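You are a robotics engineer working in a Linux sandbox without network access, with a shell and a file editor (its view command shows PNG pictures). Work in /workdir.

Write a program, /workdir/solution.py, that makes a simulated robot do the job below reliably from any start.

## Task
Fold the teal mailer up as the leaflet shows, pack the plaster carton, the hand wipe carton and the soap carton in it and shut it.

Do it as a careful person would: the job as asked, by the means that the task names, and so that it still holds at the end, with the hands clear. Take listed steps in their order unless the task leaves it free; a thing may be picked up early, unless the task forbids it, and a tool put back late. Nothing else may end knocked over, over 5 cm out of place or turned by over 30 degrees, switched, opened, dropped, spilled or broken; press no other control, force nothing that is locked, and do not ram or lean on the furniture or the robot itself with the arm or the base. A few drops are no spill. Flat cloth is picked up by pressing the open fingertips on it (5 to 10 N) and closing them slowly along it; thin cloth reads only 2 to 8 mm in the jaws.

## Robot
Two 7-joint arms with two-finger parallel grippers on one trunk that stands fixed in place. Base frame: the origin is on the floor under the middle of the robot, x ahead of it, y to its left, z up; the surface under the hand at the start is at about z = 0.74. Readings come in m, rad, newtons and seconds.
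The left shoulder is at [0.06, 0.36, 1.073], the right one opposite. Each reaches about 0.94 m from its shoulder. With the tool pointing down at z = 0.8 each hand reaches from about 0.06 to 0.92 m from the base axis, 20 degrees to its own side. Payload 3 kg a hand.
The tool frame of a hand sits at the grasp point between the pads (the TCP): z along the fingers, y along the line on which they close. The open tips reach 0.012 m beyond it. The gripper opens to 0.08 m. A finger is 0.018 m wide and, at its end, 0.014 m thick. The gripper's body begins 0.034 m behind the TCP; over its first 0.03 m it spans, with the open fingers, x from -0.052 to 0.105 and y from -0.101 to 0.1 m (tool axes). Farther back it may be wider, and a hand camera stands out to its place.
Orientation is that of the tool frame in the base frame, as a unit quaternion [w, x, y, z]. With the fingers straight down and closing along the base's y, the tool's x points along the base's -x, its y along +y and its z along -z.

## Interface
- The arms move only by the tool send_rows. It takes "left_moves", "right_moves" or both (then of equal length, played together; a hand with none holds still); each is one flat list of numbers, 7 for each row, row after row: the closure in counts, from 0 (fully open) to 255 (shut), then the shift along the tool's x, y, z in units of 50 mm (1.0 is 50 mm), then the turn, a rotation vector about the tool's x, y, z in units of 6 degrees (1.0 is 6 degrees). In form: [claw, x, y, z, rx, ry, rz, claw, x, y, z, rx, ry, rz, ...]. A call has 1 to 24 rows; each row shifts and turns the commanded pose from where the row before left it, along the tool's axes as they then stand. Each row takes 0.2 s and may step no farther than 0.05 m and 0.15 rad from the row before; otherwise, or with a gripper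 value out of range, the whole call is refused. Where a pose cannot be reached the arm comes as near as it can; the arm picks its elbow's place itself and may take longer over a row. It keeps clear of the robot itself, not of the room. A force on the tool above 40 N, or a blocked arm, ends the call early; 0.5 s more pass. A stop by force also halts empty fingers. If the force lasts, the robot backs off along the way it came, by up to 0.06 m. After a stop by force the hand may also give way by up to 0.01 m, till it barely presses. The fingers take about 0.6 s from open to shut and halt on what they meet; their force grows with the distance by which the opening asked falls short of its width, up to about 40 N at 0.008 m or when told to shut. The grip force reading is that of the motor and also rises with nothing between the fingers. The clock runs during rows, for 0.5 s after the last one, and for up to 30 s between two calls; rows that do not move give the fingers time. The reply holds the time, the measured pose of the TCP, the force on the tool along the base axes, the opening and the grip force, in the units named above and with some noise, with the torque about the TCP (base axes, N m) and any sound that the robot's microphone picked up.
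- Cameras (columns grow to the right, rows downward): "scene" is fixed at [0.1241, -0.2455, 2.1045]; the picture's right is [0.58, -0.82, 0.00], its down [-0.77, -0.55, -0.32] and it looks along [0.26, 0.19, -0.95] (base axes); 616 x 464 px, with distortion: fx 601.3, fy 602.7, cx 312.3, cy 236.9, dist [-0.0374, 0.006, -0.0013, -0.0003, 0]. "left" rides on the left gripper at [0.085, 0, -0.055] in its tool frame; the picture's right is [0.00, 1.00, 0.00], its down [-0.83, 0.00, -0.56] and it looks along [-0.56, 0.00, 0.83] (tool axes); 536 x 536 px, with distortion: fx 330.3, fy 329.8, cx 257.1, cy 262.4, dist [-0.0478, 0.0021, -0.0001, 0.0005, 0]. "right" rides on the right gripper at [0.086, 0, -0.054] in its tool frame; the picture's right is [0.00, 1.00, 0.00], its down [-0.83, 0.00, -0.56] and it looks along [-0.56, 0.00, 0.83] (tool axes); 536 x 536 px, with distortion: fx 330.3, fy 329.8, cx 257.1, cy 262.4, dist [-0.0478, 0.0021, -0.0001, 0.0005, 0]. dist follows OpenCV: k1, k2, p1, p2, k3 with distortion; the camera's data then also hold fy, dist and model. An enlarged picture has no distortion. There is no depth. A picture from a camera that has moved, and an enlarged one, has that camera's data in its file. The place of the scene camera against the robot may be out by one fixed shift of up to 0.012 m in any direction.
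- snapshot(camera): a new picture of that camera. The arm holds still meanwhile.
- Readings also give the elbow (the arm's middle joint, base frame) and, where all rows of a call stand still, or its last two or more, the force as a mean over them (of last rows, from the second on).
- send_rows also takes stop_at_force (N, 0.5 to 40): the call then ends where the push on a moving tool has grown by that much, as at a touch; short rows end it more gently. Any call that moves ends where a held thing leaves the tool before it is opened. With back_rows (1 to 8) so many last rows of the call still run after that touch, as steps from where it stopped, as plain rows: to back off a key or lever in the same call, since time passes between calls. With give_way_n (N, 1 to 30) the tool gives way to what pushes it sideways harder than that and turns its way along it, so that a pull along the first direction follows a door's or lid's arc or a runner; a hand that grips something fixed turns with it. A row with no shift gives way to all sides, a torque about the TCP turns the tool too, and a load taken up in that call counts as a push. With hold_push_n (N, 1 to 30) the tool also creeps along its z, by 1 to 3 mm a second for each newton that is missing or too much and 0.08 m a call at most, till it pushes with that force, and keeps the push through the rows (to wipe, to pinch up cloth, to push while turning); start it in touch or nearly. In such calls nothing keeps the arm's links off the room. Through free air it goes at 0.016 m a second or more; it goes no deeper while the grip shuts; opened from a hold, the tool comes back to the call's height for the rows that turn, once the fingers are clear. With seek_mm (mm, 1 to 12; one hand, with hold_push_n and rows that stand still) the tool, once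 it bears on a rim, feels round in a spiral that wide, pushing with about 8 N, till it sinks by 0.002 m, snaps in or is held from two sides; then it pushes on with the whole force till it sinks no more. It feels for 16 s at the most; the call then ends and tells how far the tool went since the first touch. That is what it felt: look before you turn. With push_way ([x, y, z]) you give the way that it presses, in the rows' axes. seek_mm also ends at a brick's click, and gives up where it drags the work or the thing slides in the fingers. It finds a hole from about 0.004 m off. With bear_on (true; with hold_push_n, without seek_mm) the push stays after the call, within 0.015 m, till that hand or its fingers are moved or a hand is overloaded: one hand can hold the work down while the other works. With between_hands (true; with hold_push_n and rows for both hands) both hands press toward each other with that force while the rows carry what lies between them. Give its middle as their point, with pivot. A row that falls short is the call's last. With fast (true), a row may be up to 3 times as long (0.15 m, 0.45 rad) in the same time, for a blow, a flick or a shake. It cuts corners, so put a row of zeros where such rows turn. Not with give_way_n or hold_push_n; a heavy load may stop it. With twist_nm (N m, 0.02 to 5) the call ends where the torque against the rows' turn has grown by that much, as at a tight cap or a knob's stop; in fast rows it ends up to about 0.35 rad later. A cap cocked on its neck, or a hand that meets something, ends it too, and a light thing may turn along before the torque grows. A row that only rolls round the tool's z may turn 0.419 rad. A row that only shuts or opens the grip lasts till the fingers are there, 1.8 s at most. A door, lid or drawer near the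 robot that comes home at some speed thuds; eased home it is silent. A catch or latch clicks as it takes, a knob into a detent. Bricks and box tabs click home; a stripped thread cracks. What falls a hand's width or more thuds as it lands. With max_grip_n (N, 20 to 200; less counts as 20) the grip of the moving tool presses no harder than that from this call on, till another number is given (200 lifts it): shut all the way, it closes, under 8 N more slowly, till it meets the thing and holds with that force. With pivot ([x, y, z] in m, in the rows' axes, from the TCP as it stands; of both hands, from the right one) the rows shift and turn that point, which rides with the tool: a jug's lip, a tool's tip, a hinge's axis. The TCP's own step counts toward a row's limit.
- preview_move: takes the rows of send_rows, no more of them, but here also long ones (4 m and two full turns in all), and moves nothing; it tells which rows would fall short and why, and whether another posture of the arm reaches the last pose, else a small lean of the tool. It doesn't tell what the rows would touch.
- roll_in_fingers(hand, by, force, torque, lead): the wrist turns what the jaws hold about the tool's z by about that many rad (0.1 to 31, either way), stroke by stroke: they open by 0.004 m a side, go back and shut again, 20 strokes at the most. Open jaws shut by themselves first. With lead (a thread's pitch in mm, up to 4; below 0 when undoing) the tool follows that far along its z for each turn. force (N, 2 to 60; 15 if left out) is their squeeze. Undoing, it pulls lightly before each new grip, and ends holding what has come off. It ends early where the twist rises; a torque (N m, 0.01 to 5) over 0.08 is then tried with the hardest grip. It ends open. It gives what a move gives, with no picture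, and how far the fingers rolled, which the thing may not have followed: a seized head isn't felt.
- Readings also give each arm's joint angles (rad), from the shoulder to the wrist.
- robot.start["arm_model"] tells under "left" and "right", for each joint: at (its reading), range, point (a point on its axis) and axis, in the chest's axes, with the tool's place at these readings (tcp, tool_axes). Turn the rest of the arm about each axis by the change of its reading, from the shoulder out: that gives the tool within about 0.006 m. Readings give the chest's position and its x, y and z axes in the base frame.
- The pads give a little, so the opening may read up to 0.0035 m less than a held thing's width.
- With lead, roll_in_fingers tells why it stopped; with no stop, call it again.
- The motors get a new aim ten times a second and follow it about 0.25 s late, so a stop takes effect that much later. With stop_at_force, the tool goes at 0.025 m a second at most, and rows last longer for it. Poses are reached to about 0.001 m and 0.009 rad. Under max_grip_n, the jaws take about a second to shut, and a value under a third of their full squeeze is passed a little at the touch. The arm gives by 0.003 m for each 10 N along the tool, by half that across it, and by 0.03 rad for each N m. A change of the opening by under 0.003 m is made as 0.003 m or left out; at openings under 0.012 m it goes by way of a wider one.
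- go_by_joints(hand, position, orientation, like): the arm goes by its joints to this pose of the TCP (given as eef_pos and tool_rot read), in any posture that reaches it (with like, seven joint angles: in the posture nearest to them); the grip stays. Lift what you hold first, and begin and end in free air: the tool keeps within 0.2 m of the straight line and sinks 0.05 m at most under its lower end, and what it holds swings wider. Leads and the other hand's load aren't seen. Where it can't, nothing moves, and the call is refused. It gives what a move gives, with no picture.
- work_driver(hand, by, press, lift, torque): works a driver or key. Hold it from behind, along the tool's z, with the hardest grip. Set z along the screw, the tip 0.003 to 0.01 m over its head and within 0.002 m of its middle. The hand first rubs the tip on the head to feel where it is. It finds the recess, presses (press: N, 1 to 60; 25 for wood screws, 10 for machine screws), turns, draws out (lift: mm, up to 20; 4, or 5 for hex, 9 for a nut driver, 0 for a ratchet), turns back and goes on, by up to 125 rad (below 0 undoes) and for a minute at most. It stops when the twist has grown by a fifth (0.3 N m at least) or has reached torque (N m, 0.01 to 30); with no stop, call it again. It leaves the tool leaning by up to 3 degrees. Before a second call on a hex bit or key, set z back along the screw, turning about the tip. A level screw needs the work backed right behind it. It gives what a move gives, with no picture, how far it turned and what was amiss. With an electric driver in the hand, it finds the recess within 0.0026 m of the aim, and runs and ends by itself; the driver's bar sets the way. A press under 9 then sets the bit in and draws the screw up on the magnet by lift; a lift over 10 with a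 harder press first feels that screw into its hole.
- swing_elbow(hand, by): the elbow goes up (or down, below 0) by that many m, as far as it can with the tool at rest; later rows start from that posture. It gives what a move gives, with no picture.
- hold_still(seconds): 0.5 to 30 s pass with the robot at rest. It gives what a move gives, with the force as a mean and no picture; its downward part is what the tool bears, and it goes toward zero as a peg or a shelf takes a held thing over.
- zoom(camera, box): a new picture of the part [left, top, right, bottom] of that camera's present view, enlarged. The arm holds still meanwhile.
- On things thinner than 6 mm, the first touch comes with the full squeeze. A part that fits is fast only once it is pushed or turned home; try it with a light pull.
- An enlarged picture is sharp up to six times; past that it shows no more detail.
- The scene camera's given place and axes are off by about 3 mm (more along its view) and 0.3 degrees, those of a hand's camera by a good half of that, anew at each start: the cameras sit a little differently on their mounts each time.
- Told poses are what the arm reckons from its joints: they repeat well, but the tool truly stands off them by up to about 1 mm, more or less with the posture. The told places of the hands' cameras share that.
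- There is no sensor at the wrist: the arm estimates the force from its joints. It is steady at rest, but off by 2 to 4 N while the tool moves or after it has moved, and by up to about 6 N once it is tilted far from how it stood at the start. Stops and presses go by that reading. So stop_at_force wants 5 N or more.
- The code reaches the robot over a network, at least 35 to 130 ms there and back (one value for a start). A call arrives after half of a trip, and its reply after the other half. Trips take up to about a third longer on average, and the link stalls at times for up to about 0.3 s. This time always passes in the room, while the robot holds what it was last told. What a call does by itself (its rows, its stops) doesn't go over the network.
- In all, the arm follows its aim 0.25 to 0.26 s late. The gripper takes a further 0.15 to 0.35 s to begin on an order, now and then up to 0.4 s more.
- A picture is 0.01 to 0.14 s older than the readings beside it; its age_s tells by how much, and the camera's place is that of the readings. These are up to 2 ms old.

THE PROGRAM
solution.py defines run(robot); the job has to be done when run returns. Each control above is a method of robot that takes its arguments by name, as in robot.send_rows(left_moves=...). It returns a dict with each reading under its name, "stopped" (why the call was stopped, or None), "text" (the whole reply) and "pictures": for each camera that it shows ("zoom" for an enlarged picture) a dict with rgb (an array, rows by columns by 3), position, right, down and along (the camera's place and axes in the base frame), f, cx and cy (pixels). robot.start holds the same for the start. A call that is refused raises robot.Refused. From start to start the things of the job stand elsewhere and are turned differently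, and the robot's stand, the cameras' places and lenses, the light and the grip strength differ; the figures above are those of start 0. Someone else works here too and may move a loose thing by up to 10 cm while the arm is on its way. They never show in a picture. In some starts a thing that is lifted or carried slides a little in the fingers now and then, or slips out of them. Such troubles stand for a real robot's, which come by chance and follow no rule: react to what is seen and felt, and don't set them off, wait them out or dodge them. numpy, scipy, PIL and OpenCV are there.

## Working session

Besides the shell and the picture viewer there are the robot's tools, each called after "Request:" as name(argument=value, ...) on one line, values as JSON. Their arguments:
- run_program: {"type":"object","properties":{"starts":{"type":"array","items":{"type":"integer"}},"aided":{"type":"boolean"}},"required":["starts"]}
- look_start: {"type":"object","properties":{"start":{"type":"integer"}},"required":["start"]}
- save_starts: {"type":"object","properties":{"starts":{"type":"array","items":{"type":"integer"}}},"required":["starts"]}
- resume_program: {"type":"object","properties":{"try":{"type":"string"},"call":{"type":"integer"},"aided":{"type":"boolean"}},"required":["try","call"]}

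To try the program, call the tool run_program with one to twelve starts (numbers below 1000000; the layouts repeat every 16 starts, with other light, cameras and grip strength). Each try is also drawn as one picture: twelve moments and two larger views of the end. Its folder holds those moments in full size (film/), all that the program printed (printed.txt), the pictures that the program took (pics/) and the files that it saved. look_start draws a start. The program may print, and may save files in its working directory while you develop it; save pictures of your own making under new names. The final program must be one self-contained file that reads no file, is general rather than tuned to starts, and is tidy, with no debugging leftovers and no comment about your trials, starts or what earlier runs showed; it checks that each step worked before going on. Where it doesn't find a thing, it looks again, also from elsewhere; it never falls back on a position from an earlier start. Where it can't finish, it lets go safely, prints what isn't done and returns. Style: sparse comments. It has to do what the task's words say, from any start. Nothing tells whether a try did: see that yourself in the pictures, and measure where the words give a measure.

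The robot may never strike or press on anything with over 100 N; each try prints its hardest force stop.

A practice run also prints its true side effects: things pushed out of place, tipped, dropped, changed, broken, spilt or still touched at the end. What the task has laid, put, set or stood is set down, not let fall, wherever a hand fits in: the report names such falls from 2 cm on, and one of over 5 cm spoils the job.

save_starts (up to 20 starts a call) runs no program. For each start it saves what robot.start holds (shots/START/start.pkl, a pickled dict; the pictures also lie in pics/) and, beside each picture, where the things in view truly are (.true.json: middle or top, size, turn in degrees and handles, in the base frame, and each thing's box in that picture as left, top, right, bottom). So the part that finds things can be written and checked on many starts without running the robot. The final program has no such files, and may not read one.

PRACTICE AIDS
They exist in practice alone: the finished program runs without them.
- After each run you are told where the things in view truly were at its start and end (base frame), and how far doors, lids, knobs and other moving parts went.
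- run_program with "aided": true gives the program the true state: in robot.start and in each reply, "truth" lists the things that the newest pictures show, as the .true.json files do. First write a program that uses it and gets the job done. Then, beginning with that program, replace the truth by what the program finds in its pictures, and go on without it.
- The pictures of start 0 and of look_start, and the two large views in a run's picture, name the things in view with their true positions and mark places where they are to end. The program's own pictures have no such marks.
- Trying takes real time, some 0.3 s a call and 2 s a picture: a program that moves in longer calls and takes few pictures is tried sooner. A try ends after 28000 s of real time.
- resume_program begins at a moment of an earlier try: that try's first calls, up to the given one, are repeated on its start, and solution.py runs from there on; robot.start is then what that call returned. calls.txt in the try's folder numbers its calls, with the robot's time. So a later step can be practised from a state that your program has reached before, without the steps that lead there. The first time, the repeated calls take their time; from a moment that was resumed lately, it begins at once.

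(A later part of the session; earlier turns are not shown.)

Request:
resume_program(try="025_start13", call=7, aided=true)

```text
start 13: the program ran to its end; ended at 67 s after 49 calls; force stops 0; side effects: none; picture: runs/043_start13/film.png
truly, at the start (base frame, m): teal mailer middle [0.502, -0.188, 0.741], turned -4.0 degrees; plaster carton middle [0.44, -0.409, 0.748], turned 51.0 degrees; teal mailer inside top [0.502, -0.184, 0.743], turned -4.0 degrees; hand wipe carton middle [0.551, -0.38, 0.748], turned -34.0 degrees; soap carton middle [0.475, 0.255, 0.748], turned -96.0 degrees; teal mailer front wall middle [0.496, -0.276, 0.741], turned to 0.0 degrees (shut 90.0, open 0.0); teal mailer tuck flap middle [0.519, 0.068, 0.741], turned to -0.0 degrees (shut 90.0, open 0.0); teal mailer left front ear middle [0.373, -0.267, 0.741], turned to -0.0 degrees (shut 90.0, open 0.0); teal mailer lid middle [0.513, -0.014, 0.741], turned to -0.0 degrees (shut 90.0, open 0.0); teal mailer left lid wing middle [0.403, -0.006, 0.741], turned to 0.0 degrees (shut 90.0, open 0.0); teal mailer right front ear middle [0.619, -0.283, 0.741], turned to -0.0 degrees (shut 90.0, open 0.0); teal mailer back wall middle [0.508, -0.1, 0.741], turned to -0.0 degrees (shut 90.0, open 0.0); teal mailer right lid wing middle [0.624, -0.02, 0.741], turned to 0.0 degrees (shut 90.0, open 0.0); teal mailer left back ear middle [0.384, -0.094, 0.741], turned to 0.0 degrees (shut 90.0, open 0.0); teal mailer left outer wall middle [0.372, -0.18, 0.741], turned to -0.0 degrees (shut 90.0, open 0.0); teal mailer left wall top middle [0.34, -0.178, 0.741], turned to -0.0 degrees (shut 90.0, open 0.0)
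truly, at the end (base frame, m): teal mailer middle [0.51, -0.052, 0.741], turned -39.0 degrees; plaster carton middle [0.44, -0.409, 0.748], turned 51.0 degrees; teal mailer inside top [0.513, -0.049, 0.743], turned -39.0 degrees; hand wipe carton middle [0.551, -0.38, 0.748], turned -34.0 degrees; soap carton middle [0.475, 0.255, 0.748], turned -96.0 degrees; teal mailer front wall middle [0.455, -0.12, 0.742], turned to 0.6 degrees (shut 90.0, open 0.0); teal mailer back wall middle [0.566, 0.016, 0.741], turned to 0.0 degrees (shut 90.0, open 0.0); teal mailer right outer wall middle [0.611, -0.134, 0.742], turned to 0.1 degrees (shut 90.0, open 0.0); teal mailer right front ear middle [0.552, -0.197, 0.742], turned to 0.1 degrees (shut 90.0, open 0.0); teal mailer right back ear middle [0.661, -0.063, 0.742], turned to 0.3 degrees (shut 90.0, open 0.0); teal mailer right wall top middle [0.636, -0.155, 0.742], turned to 0.1 degrees (shut 90.0, open 0.0); teal mailer left outer wall middle [0.409, 0.03, 0.742], turned to 0.0 degrees (shut 90.0, open 0.0); teal mailer right inner wall middle [0.661, -0.175, 0.742], turned to 0.0 degrees (shut 90.0, open 0.0); teal mailer left front ear middle [0.36, -0.042, 0.742], turned to 0.2 degrees (shut 90.0, open 0.0); teal mailer left back ear middle [0.469, 0.093, 0.742], turned to 0.5 degrees (shut 90.0, open 0.0); teal mailer lid middle [0.62, 0.083, 0.742], turned to 0.0 degrees (shut 90.0, open 0.0)
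truly, parts that move: teal mailer front wall turns from 90 (shut) to 0 (open) degrees: 0 at the start, 0 to 0.8 on the way, 0.6 at the end; teal mailer tuck flap turns from 90 (shut) to 0 (open) degrees: -0 at the start, -0 to -0 on the way, -0 at the end; teal mailer left front ear turns from 90 (shut) to 0 (open) degrees: -0 at the start, -0 to 0.2 on the way, 0.2 at the end; teal mailer lid turns from 90 (shut) to 0 (open) degrees: -0 at the start, -0 to -0 on the way, 0 at the end; teal mailer left lid wing turns from 90 (shut) to 0 (open) degrees: 0 at the start, 0 to 0.1 on the way, 0.1 at the end; teal mailer right front ear turns from 90 (shut) to 0 (open) degrees: -0 at the start, -0 to 0.1 on the way, 0.1 at the end; teal mailer back wall turns from 90 (shut) to 0 (open) degrees: -0 at the start, -0 to -0 on the way, 0 at the end; teal mailer right lid wing turns from 90 (shut) to 0 (open) degrees: 0 at the start, 0 to 0 on the way, 0 at the end
A press l[10.  7. 18.] e6.4 F[-6. -1. 19.] o0 lbe=0 M[ 0. -0.  1.] -0 t0
still l[10.  7. 18.] e6.4 F[-6. -1. 19.] o0 lbe=0 M[ 0. -0.  1.] -0 t0
load6 l[11.  8. 18.] e6.7 F[-4.  2. 18.] o0 r[  36. -124.   14.] e3.3 F[ 1. -9.  1.] o0 lbe=0 M[1. 2. 1.] -0 t0
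load10 l[11.  9. 18.] e7.2 F[-1.  4. 17.] o0 r[  36. -120.   14.] e3.9 F[  1. -12.   1.] o0 lbe=0 M[2. 5. 1.] -0 t0
B press l[ 9.  7. 18.] e7.1 F[-3. -5. 19.] o0 lbe=0 M[0. 1. 1.] 0 t0
still l[ 9.  7. 18.] e7.1 F[-3. -5. 19.] o0 lbe=0 M[0. 1. 1.] 0 t0
load6 l[11. 10. 18.] e6.7 F[-1. -0. 17.] o0 r[  36. -123.   14.] e2.4 F[ 1. -8. -0.] o0 lbe=0 M[1. 3. 1.] 0 t0
load10 l[11. 12. 18.] e6.9 F[-0.  1. 16.] o0 r[  36. -120.   14.] e3.4 F[  1. -11.   1.] o0 lbe=0 M[1. 6. 1.] 0 t0
C press l[12. -0. 17.] e6.3 F[-4. -1. 17.] o0 lbe=0 M[0. 0. 1.] -0 t0
still l[12. -0. 17.] e6.3 F[-4. -1. 17.] o0 lbe=0 M[0. 0. 1.] -0 t0
load6 l[13.  2. 17.] e6.7 F[-2.  3. 16.] o0 r[  36. -122.   14.] e2.1 F[ 1. -9.  0.] o0 lbe=0 M[1. 3. 1.] -0 t0
load10 l[13.  3. 17.] e6.7 F[-1.  4. 16.] o0 r[  36. -119.   14.] e3.1 F[  0. -11.   2.] o0 lbe=0 M[1. 6. 1.] -0 t0
D press l[32.  4. 18.] e6.2 F[-1.  0. 15.] o0 F=1 lbe=0 M[0. 1. 1.] -0 t0
still l[32.  4. 18.] e6.2 F[-1.  0. 15.] o0 F=1 lbe=0 M[0. 1. 1.] -0 t0
load6 l[33.  6. 18.] e6.4 F[-3.  4. 15.] o0 r[  36. -122.   13.] e2.4 F[-0. -9. -1.] o0 lbe=0 M[1. 3. 1.] -0 t0
load10 l[34.  7. 18.] e6.6 F[-0.  5. 13.] o0 r[  36. -119.   13.] e2.7 F[  0. -10.  -0.] o0 lbe=0 M[2. 7. 1.] -0 t0
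```

```bash
cd /workdir; ls dev runs | head -100
```

```text
dev:
e1.py
e10.py
e11.py
e12.py
e13.py
e14.py
e15.py
e16.py
e17.py
e18.py
e2.py
e3.py
e4.py
e5.py
e6.py
e7.py
e8.py
e9.py
geo.py
lib.py
mk.sh
ops.py
ops2.py
rect.py

runs:
002_start0
003_start3
004_start3
005_start3
006_start3
007_start3
008_start12
009_start12
010_start12
011_start12
012_start12
013_start12
014_start12
015_start12
016_start12
017_start12
018_start12
019_start13
020_start13
021_start13
022_start13
023_start13
024_start13
025_start13
026_start13
027_start13
028_start13
029_start13
030_start13
031_start13
032_start13
033_start13
034_start13
035_start13
036_start13
037_start13
038_start13
039_start13
040_start13
041_start13
042_start13
043_start13
```

```bash
cd /workdir; cat dev/lib.py; cat dev/ops.py; cat dev/ops2.py; cat dev/e17.py
```

```text
import numpy as np
from scipy.spatial.transform import Rotation as Rot
from PIL import Image
np.set_printoptions(precision=4, suppress=True, linewidth=200)
DOWN = np.diag([-1.0, 1.0, -1.0])
def rz(a): return Rot.from_euler('z', a, degrees=True).as_matrix()
def rx(a): return Rot.from_euler('x', a, degrees=True).as_matrix()
def ry(a): return Rot.from_euler('y', a, degrees=True).as_matrix()
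def quat(q): return Rot.from_quat([q[1], q[2], q[3], q[0]]).as_matrix()
def toq(R):
    q = Rot.from_matrix(R).as_quat(); return [float(q[3]), float(q[0]), float(q[1]), float(q[2])]
class Bot:
    def __init__(s, robot):
        s.r = robot; s.last = robot.start; s.cmd = {}; s.claw = {}
        for h in ('left', 'right'):
            s.cmd[h] = s.pose(h); s.claw[h] = float(np.clip(255 * (1 - s.last[h + '_opening'] / 0.08), 0, 255))
            if s.claw[h] > 248: s.claw[h] = 255
            if s.claw[h] < 3: s.claw[h] = 0
    def pose(s, h): return np.array(s.last[h + '_eef_pos']), quat(s.last[h + '_tool_rot'])
    def force(s, h): return np.array(s.last[h + '_contact_force'])
    def steps(s, h, way, step, turn):
        p, R = s.cmd[h]; out = []
        for q, Q in way:
            n = max(1, int(np.ceil(max(np.linalg.norm(q - p) / step, Rot.from_matrix(R.T @ Q).magnitude() / turn) - 1e-6)))
            w = Rot.from_matrix(R.T @ Q).as_rotvec()
            out += [(p + (q - p) * k / n, R @ Rot.from_rotvec(w * k / n).as_matrix()) for k in range(1, n + 1)]
            p, R = q, Q
        return out
    def send(s, ways, **kw):
        args = {}
        for h, w in ways.items():
            p, R = s.cmd[h]; rows = []
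            for q, Q in w:
                rows += [s.claw[h], *(R.T @ (q - p) / 0.05), *(Rot.from_matrix(R.T @ Q).as_rotvec() / np.radians(6))]
                p, R = q, Q
            s.cmd[h] = (p, R); args[h + '_moves'] = [float(v) for v in rows]
        s.last = s.r.send_rows(**args, **kw)
        for ln in s.last['text'].split('\n'):
            if ln.strip() and not ln.startswith(('clock', 'left_', 'right_', 'chest', 'left joints', 'right joints', 'stopped', 'stops so far')): print('  NOTE', ln[:300])
        why = s.last['stopped']
        for h in ways:
            if h + ' hand out of reach' in s.last['text']: s.cmd[h] = s.pose(h)
        if why:
            if not getattr(s, 'quiet', 0): print('STOPPED t=%.0f' % s.last['clock'], why[11:80])
            for h in ('left', 'right'):
                if h in ways or 'limit' in why: s.cmd[h] = s.pose(h)
        return why
    def go(s, left=None, right=None, step=0.045, turn=0.14, wait=0, claw=None, tries=3, **kw):
        ways = {h: w for h, w in (('left', left), ('right', right)) if w is not None}
        ways = {h: s.steps(h, [w] if isinstance(w, tuple) else w, step, turn) for h, w in ways.items()}
        n = max(map(len, ways.values())) + wait
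        for h in ways:
            ways[h] += [ways[h][-1]] * (n - len(ways[h]))
            if claw is not None: s.claw[h] = claw
        i = 0
        while i < n:
            idle = {h: s.cmd[h] for h in s.cmd if h not in ways}
            why = s.send({h: w[i:i + 24] for h, w in ways.items()}, **kw)
            if not why: i += 24; continue
            tries -= 1
            if 'limit' not in why or tries < 0: break
            k = max(0, i + int(why.split('row ')[1].split()[0]) - 3)
            for h, c in idle.items():
                if np.linalg.norm(c[0] - s.cmd[h][0]) > 0.002: s.go(**{h: c}, step=0.0015, tries=2)
                else: s.cmd[h] = c if np.linalg.norm(c[0] - s.cmd[h][0]) < 0 else s.cmd[h]
            s.go(**{h: w[k] for h, w in ways.items()}, step=0.003, tries=0)
            i = k
        return s.last
    def rep(s, tag=''):
        o = '%-14s t=%.1f' % (tag, s.last['clock'])
        for h in ('left', 'right'):
            p, R = s.pose(h)
            o += ' | %s p%s e%s r%.1f F%s o%.1f' % (h[0], np.round(p * 1000, 1), np.round((p - s.cmd[h][0]) * 1000, 1), np.degrees(Rot.from_matrix(R.T @ s.cmd[h][1]).magnitude()), np.round(s.force(h), 1), s.last[h + '_opening'] * 1000)
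        print(o)
    def snap(s, cam, name=None, box=None):
        r = s.r.snapshot(camera=cam) if box is None else s.r.zoom(camera=cam, box=box)
        pic = r['pictures']['zoom' if box else cam]
        if name: Image.fromarray(pic['rgb']).save(name + '.png')
        s.shot = r
        return pic
    def truth(s, r=None): return {t['name'].replace('teal mailer ', ''): t for t in (r or s.last).get('truth', [])}
    def angles(s, r=None):
        T = s.truth(r)
        m = T.get('teal mailer')
        print('    ', (m['centre'], m['yaw'], m['tilt']) if m else None, {n: t['now'] for n, t in T.items() if 'now' in t and abs(t['now']) > 0.5}, 'unseen', 17 - len([1 for t in T.values() if 'now' in t]) - 1)
def tool(zdir, xhint):
    z = np.array(zdir, float); z /= np.linalg.norm(z)
    x = np.array(xhint, float); x -= z * (x @ z); x /= np.linalg.norm(x)
    return np.column_stack([x, np.cross(z, x), z])
CAMP = np.array([0.086, 0, -0.054])
CAMR = np.array([[0, -0.827, -0.562], [1, 0, 0], [0, -0.562, 0.827]])
def campose(pos, along, down):
    a = np.array(along, float); a /= np.linalg.norm(a)
    d = np.array(down, float); d -= a * (d @ a); d /= np.linalg.norm(d)
    R = np.column_stack([np.cross(d, a), d, a]) @ CAMR.T
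    R = Rot.from_matrix(R).as_matrix()
    return np.array(pos) - R @ CAMP, R
class Frame:
    def __init__(s, c, yaw): s.o = np.array([c[0], c[1], 0.74]); s.R = rz(yaw)
    def p(s, x, y, z): return s.o + s.R @ np.array([x, y, z]) / 1000
    def at(s, x, y, z, zdir=(0, 0, -1), xh=(0, -1, 0)): return s.p(x, y, z), s.R @ tool(zdir, xh)
    def loc(s, p): return (np.array(p) - s.o) @ s.R * 1000
def tframe(b, r=None):
    m = b.truth(r)['teal mailer']; return Frame(m['centre'], m['yaw'])
def look(b, cams=('scene',)):
    T = {}
    for c in cams:
        b.snap(c); T.update(b.truth(b.shot))
    m = T.get('teal mailer')
    print('    ', (m['centre'], m['yaw'], m['tilt']) if m else None, {n: t['now'] for n, t in T.items() if 'now' in t and abs(t['now']) > 0.5})
    return T
def ang(b, *names):
    T = b.truth(); m = T.get('teal mailer')
    return ' '.join('%s=%s' % (n, T[n]['now'] if n in T else '?') for n in names) + (' M%s %s t%s' % (m['centre'], m['yaw'], m['tilt']) if m else '')
def r1(v): return np.round(v, 1)
SHORT = {'front wall': 'F', 'back wall': 'B', 'lid': 'Lid', 'tuck flap': 'T', 'left front ear': 'lfe', 'right front ear': 'rfe', 'left back ear': 'lbe', 'right back ear': 'rbe', 'left outer wall': 'lo', 'left wall top': 'lt', 'left inner wall': 'li', 'right outer wall': 'ro', 'right wall top': 'rt', 'right inner wall': 'ri', 'left lid wing': 'lw', 'right lid wing': 'rw'}
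def allang(b, F=None):
    T = b.truth(); m = T.get('teal mailer'); o = ' '.join('%s=%.0f' % (s, T[n]['now']) for n, s in SHORT.items() if n in T and abs(T[n]['now']) >= 0.5)
    if m and F: o += ' M%s %.0f t%s' % (np.round(F.loc(m['centre'])), (m['yaw'] - np.degrees(np.arctan2(F.R[1, 0], F.R[0, 0])) + 180) % 360 - 180, m['tilt'])
    return o
def stat(b, F, t, hands=('left', 'right')):
    print(t, *['%s%s e%.1f F%s o%.0f' % (h[0], np.round(F.loc(b.pose(h)[0])), 1000 * np.linalg.norm(b.pose(h)[0] - b.cmd[h][0]), np.round(b.force(h) @ F.R), b.last[h + '_opening'] * 1000) for h in hands], allang(b, F))
def sd(a): return np.sin(np.radians(a))
def cd(a): return np.cos(np.radians(a))
def hold(b, h, F, x, y, n=24, top=3, **o):
    R = F.at(0, 0, 0, **o)[1]; z = top + 12.3 * abs(R[2, 2]) + 9 * abs(R[2, 0]) + (14 + 40 * (1 - b.claw[h] / 255)) * abs(R[2, 1])
    b.go(**{h: F.at(x, y, z + 4, **o)})
    b.go(**{h: F.at(x, y, z - n / 3.4, **o)}, step=0.0008)
def yaw_of(F): return np.degrees(np.arctan2(F.R[1, 0], F.R[0, 0]))
PIV = {'left outer wall': (-100.7, 0), 'right outer wall': (100.7, 0), 'front wall': (0, -59), 'back wall': (0, 59)}
FLAT = {'left wall top': ((-158.7, 0), 'left outer wall'), 'right wall top': ((158.7, 0), 'right outer wall'), 'left inner wall': ((-165.6, 0), 'left outer wall'), 'right inner wall': ((165.6, 0), 'right outer wall'), 'lid': ((0, 117), 'back wall'), 'tuck flap': ((0, 231.6), 'back wall')}
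def retruth(b, cams=('scene',)):
    T = {}
    for c in cams: b.snap(c); T.update(b.truth(b.shot))
    A = [(0, 0)]; B = [T['teal mailer']['centre'][:2]]
    for n, v in PIV.items():
        if n in T: A.append(v); B.append(T[n]['pivot'][:2])
    for n, (v, par) in FLAT.items():
        if n in T and T[n]['pivot'][2] < 0.7435: A.append(v); B.append(T[n]['pivot'][:2])
    A = np.array(A) / 1000; B = np.array(B); a = A - A.mean(0); c = B - B.mean(0)
    yaw = np.degrees(np.arctan2((a[:, 0] * c[:, 1] - a[:, 1] * c[:, 0]).sum(), (a * c).sum())) if len(A) > 2 else T['teal mailer']['yaw']
    return Frame(B.mean(0) - rz(yaw)[:2, :2] @ A.mean(0), yaw)
def op_cage(b, F, goal, gyaw):
    def at(s, G, gap, z): return G.at(s * (153 + 14 + gap), -s * (61 + 9 + gap), z, xh=(0, -s, 0))
    b.go(left=at(-1, F, 7, 80), right=at(1, F, 7, 80), claw=255)
    b.go(left=at(-1, F, 7, 20), right=at(1, F, 7, 20))
    b.go(left=[at(-1, F, 7, 13), at(-1, F, 1.5, 13)], right=[at(1, F, 7, 13), at(1, F, 1.5, 13)], step=0.002)
    c = F.o[:2]; y0 = yaw_of(F); n = 20
    Gs = [Frame(c + (np.array(goal) - c) * k / n, y0 + (gyaw - y0) * k / n) for k in range(1, n + 1)]
    b.go(left=[at(-1, G, 1.5, 13) for G in Gs], right=[at(1, G, 1.5, 13) for G in Gs]); G = Gs[-1]; stat(b, G, 'moved')
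    b.go(left=[at(-1, G, 6, 14), at(-1, G, 6, 120)], right=[at(1, G, 6, 14), at(1, G, 6, 120)])
def sub(F, x, y, turn): return Frame(F.p(x, y, 0), yaw_of(F) + turn)
def lift(b, h, G, L, F, pen=4.8, tops=(36, 62)):
    """G: origin on the hinge, -y outward."""
    b.go(**{h: [G.at(0, -L - 17, 60), G.at(0, -L - 16, 16)]})
    b.go(**{h: G.at(0, -L - 13, 12.9)}, step=0.002)
    b.go(**{h: G.at(0, -L - 5.5, 12.9)}, step=0.0008); stat(b, F, 'touch')
    G = sub(G, 0, G.loc(b.pose(h)[0])[1] + 9 + L, 0)
    def arc(a): return G.at(0, -9 - (L - pen) * cd(a), 12.9 + (L - pen) * sd(a))
    for top in tops:
        b.go(**{h: arc(0)}, step=0.0008); stat(b, F, 'load')
        b.go(**{h: [arc(a) for a in np.linspace(0, top, 13)[1:]]}); stat(b, F, top)
        if top != tops[-1]:
            b.go(**{h: [G.at(0, -L - 14, 12.9 + L * sd(top)), G.at(0, -L - 14, 16)]}, step=0.02)
            b.go(**{h: G.at(0, -L - 10.5, 12.9)}, step=0.002); stat(b, F, 'off')
    return G
def pu(G, a, r=45, l=None):
    l = np.clip(a - 70, 0, 30) if l is None else l
    z = np.array([0, sd(l), -cd(l)]); f = np.array([0, cd(l), sd(l)])
    c = np.array([0, -r * cd(a) - 1.5 * sd(a), 1.5 + r * sd(a) - 1.5 * cd(a)])
    return G.at(*(c - 12 * z - 9 * f), zdir=z)
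def ease(b, h, dz=0.006):
    p, R = b.cmd[h]; b.go(**{h: (p + [0, 0, dz], R)}, step=0.002)
def op_front(b, F):
    H = dict(zdir=(0, -0.36, -1), xh=(0, 1, 0))
    b.go(right=F.at(28, -150, 120), claw=255); b.go(left=F.at(18, 8, 120, **H), claw=255)
    hold(b, 'left', F, 18, 8, n=32, **H); b.snap('scene')
    G = lift(b, 'right', sub(F, 28, -59, 0), 58, F)
    ease(b, 'left', 0.003)
    b.go(right=[pu(G, t) for t in range(70, 136, 5)], wait=2); stat(b, F, 135)
    b.r.hold_still(seconds=6)
    b.go(right=[pu(G, t) for t in range(130, 69, -10)] + [G.at(0, -60, 48)], step=0.02); stat(b, F, 'off')
    b.go(left=F.at(18, 8, 130, **H), right=G.at(0, -60, 130))
def op_tuck(b, F):
    H = dict(zdir=(0, 0.36, -1), xh=(0, -1, 0))
    b.go(left=F.at(0, 305, 130, xh=(0, 1, 0))); b.go(right=F.at(0, 165, 130, **H))
    hold(b, 'right', F, 0, 165, n=32, **H); b.snap('scene')
    G = lift(b, 'left', sub(F, 0, 231.6, 180), 52, F)
    ease(b, 'right', 0.003)
    b.go(left=[pu(G, t, 40) for t in range(70, 126, 5)]); stat(b, F, 125)
    b.go(left=[pu(G, t, 40) for t in range(120, 69, -10)] + [G.at(0, -60, 48)], step=0.02); stat(b, F, 'off')
    b.go(right=F.at(0, 165, 130, **H), left=G.at(0, -60, 130))
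BASE = tool((0, 0, -1), (0, -1, 0))
def corner(G, pt, R, toward=(0, 0, -1), o=0):
    """Pose with the fingertip corner that reaches farthest along toward at pt."""
    s = np.sign(np.array(toward) @ R + 1e-9)
    return G.p(*(np.array(pt, float) - R @ (s * [9, 14 + o / 2, 0] + [0, 0, 12.3]))), G.R @ R
def press(b, h, F, x, y, R, n=21, top=3):
    b.go(**{h: [corner(F, (x, y, 100), R), corner(F, (x, y, top + 4), R)]}); f0 = b.force(h)[2]; z = top - n / 2.8
    b.go(**{h: corner(F, (x, y, z), R)}, step=0.002)
    for _ in range(2):
        miss = n - (b.force(h)[2] - f0)
        if miss < 2.5: break
        z -= miss / 2.6; b.go(**{h: corner(F, (x, y, z), R)}, step=0.002)
def edge(G, y, z, l=0):
    """Pose whose leading lower finger corner is at (0, y, z) of G, leaning l away from +y."""
    R = rz(-4) @ ry(-2) @ rx(l - 2) @ BASE
    return G.p(*(np.array([0, y, z]) - R @ [-9, 14, 12.3])), G.R @ R
def felt(b, h, G): p, R = b.pose(h); return G.loc(p + R @ np.array([-9, 14, 12.3]) / 1000)
def tabletouch(b, h, G, y):
    b.go(**{h: [edge(G, y - 3, 50), edge(G, y, 4)]})
    b.go(**{h: edge(G, y, -1.5)}, step=0.002); return felt(b, h, G)[2]
def onface(G, a, r, l): return edge(G, -r * cd(a) - 1.5 * sd(a), 1.5 + r * sd(a) - 1.5 * cd(a), l)
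def load(b, h, G, L, z0, pen):
    """Push on the flap's edge until the arm gives by pen; returns the hinge frame as felt."""
    y = -L + pen + 1
    for _ in range(3):
        b.go(**{h: edge(G, y, z0)}, step=0.002)
        got = felt(b, h, G)[1]
        if y - got > pen - 1: break
        y = got + pen + 1
    return sub(G, 0, got + L, 0)
def crease(b, h, G, L, F, z0, pen=6.5, top=30):
    G = load(b, h, G, L, z0, pen); stat(b, F, 'load')
    def arc(a, p=pen): return edge(G, -(L - p) * cd(a), z0 + (L - p) * sd(a))
    b.go(**{h: [arc(a) for a in np.linspace(0, top, 9)[1:]]}); stat(b, F, top)
    b.go(**{h: [arc(a, p) for a, p in zip(np.linspace(top, 0.4 * top - 3, 6), [pen] * 3 + [3, 0, -4])] + [edge(G, -L - 5, z0 + 3)]}); stat(b, F, 'off')
    return G
def scoop(b, h, G, L, F, z0, pen=5, lean=28):
    b.go(**{h: [edge(G, -L - 4, z0 + 0.3), edge(G, -L + pen, z0 + 0.3)]}, step=0.002); stat(b, F, 'load')
    A = [0, 4, 8, 12, 16, 22, 30, 40, 50, 60]
    r = np.interp(A, [0, 16, 40], [L - pen, L - pen, L - 13]); l = np.interp(A, [0, 16], [0, lean])
    b.go(**{h: [edge(G, -r[i] * cd(a), z0 + 0.3 + r[i] * sd(a), l[i]) for i, a in enumerate(A)][1:]}); stat(b, F, 'scoop')
def over(b, h, G, L, F, top, lean=28):
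    r = L - 13
    def at(a): return onface(G, a, r, np.interp(a, [70, 120], [lean, 32]))
    b.go(**{h: [at(a) for a in list(range(70, top - 10, 10)) + [top - 10, top - 6, top - 3, top]]}); stat(b, F, top)
    b.go(**{h: [at(a) for a in range(top - 10, 55, -12)] + [edge(G, -45, 45, lean)]}); stat(b, F, 'off')
def up(b, **hz):
    b.go(**{h: (np.array([*b.cmd[h][0][:2], 0.74 + z / 1000]), b.cmd[h][1]) for h, z in hz.items()})
HOLD = rz(8) @ ry(5) @ rx(-31) @ rz(180) @ BASE
def raise_flap(b, F, holder, pusher, G, L, back, top, extra=None):
    b.go(**{pusher: edge(G, -L - 30, 110)}, claw=255); b.go(**{holder: corner(G, (0, back, 110), HOLD)}, claw=255)
    z0 = tabletouch(b, pusher, G, -L - 5); print(z0)
    press(b, holder, G, 0, back, HOLD); b.snap('scene')
    G = crease(b, pusher, G, L, F, z0)
    scoop(b, pusher, G, L, F, z0); ease(b, holder, 0.003)
    over(b, pusher, G, L, F, top)
    if extra: extra(G)
    up(b, left=130, right=130)

def jaw(mm): return float(np.clip(255 * (1 - mm / 80), 0, 255))
UPRIGHT = rz(6) @ ry(3) @ rx(-3) @ BASE
def op_back(b, F):
    def grip(a, r=36):
        d = 65 + a * 45 / 95; u = np.array([0, cd(d), sd(d)])
        return F.at(*(np.array([-65, 59 + 172.3 * cd(a), 1.5 + 172.3 * sd(a)]) + r * u), zdir=-u, xh=(-1, 0, 0))
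    b.go(right=corner(F, (70, -26, 110), UPRIGHT), claw=255); b.go(left=grip(0, 110), claw=jaw(36))
    press(b, 'right', F, 70, -26, UPRIGHT, n=15); b.snap('scene')
    b.go(left=grip(0), step=0.02); b.go(left=grip(0), claw=255, wait=3); stat(b, F, 'grip')
    for top in (30, 60, 95):
        b.go(left=[grip(a) for a in np.linspace(top - 30, top, 7)[1:]]); stat(b, F, top)
    b.go(left=[grip(a) for a in np.linspace(95, 50, 7)[1:]]); stat(b, F, 'back')
    b.go(left=grip(50), claw=jaw(50), wait=3); b.go(left=grip(50, 110)); stat(b, F, 'let go')
def op_zpush(b, F, top=138):
    G = sub(F, 60, 59, 180)
    b.go(left=edge(G, -200, 230, 38), claw=255); b.go(left=[edge(G, -200, 45, 38), edge(G, -120, 45, 38)]); stat(b, F, 'behind')
    b.go(left=edge(G, -8, 45, 40), step=0.015); stat(b, F, 'up')
    def at(a): return onface(G, a, 45, 42)
    for t in (110, 125, top):
        b.go(left=[at(a) for a in np.linspace(t - 14, t, 4)]); stat(b, F, t)
    b.go(left=[at(a) for a in range(top - 10, 80, -12)] + [edge(G, -160, 45, 38)], step=0.02); stat(b, F, 'off')
def run(robot):
    b = Bot(robot); F = retruth(b)
    def cyc(G):
        def at(a): return onface(G, a, 45, 30)
        def fwd(hold):
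            b.go(right=[at(a) for a in (70, 80, 90, 100, 110, 120, 130, 134, 138, 140)], wait=hold); stat(b, F, 'fwd', ['right'])
            b.go(right=[at(a) for a in range(130, 55, -12)] + [edge(G, -45, 45, 28)]); stat(b, F, 'off', ['right'])
        fwd(28)
        b.go(right=[edge(G, -45, 70, 28), edge(G, 15, 70, 20), edge(G, 15, 40, 15)])
        b.go(right=edge(G, -18, 40, 15), step=0.004); stat(b, F, 'rev', ['right'])
        b.go(right=[edge(G, 15, 40, 15), edge(G, 15, 70, 20), edge(G, -50, 70, 28), edge(G, -45, 45, 28)]); stat(b, F, 'off', ['right'])
        fwd(0)
    raise_flap(b, F, 'left', 'right', sub(F, 22, -59, 0), 58, 72, 140, cyc)
    F = retruth(b)
    raise_flap(b, F, 'right', 'left', sub(F, 0, 231.6, 180), 52, 56, 116)
    F = retruth(b)
    op_back(b, F); op_zpush(b, F); b.snap('scene')
```

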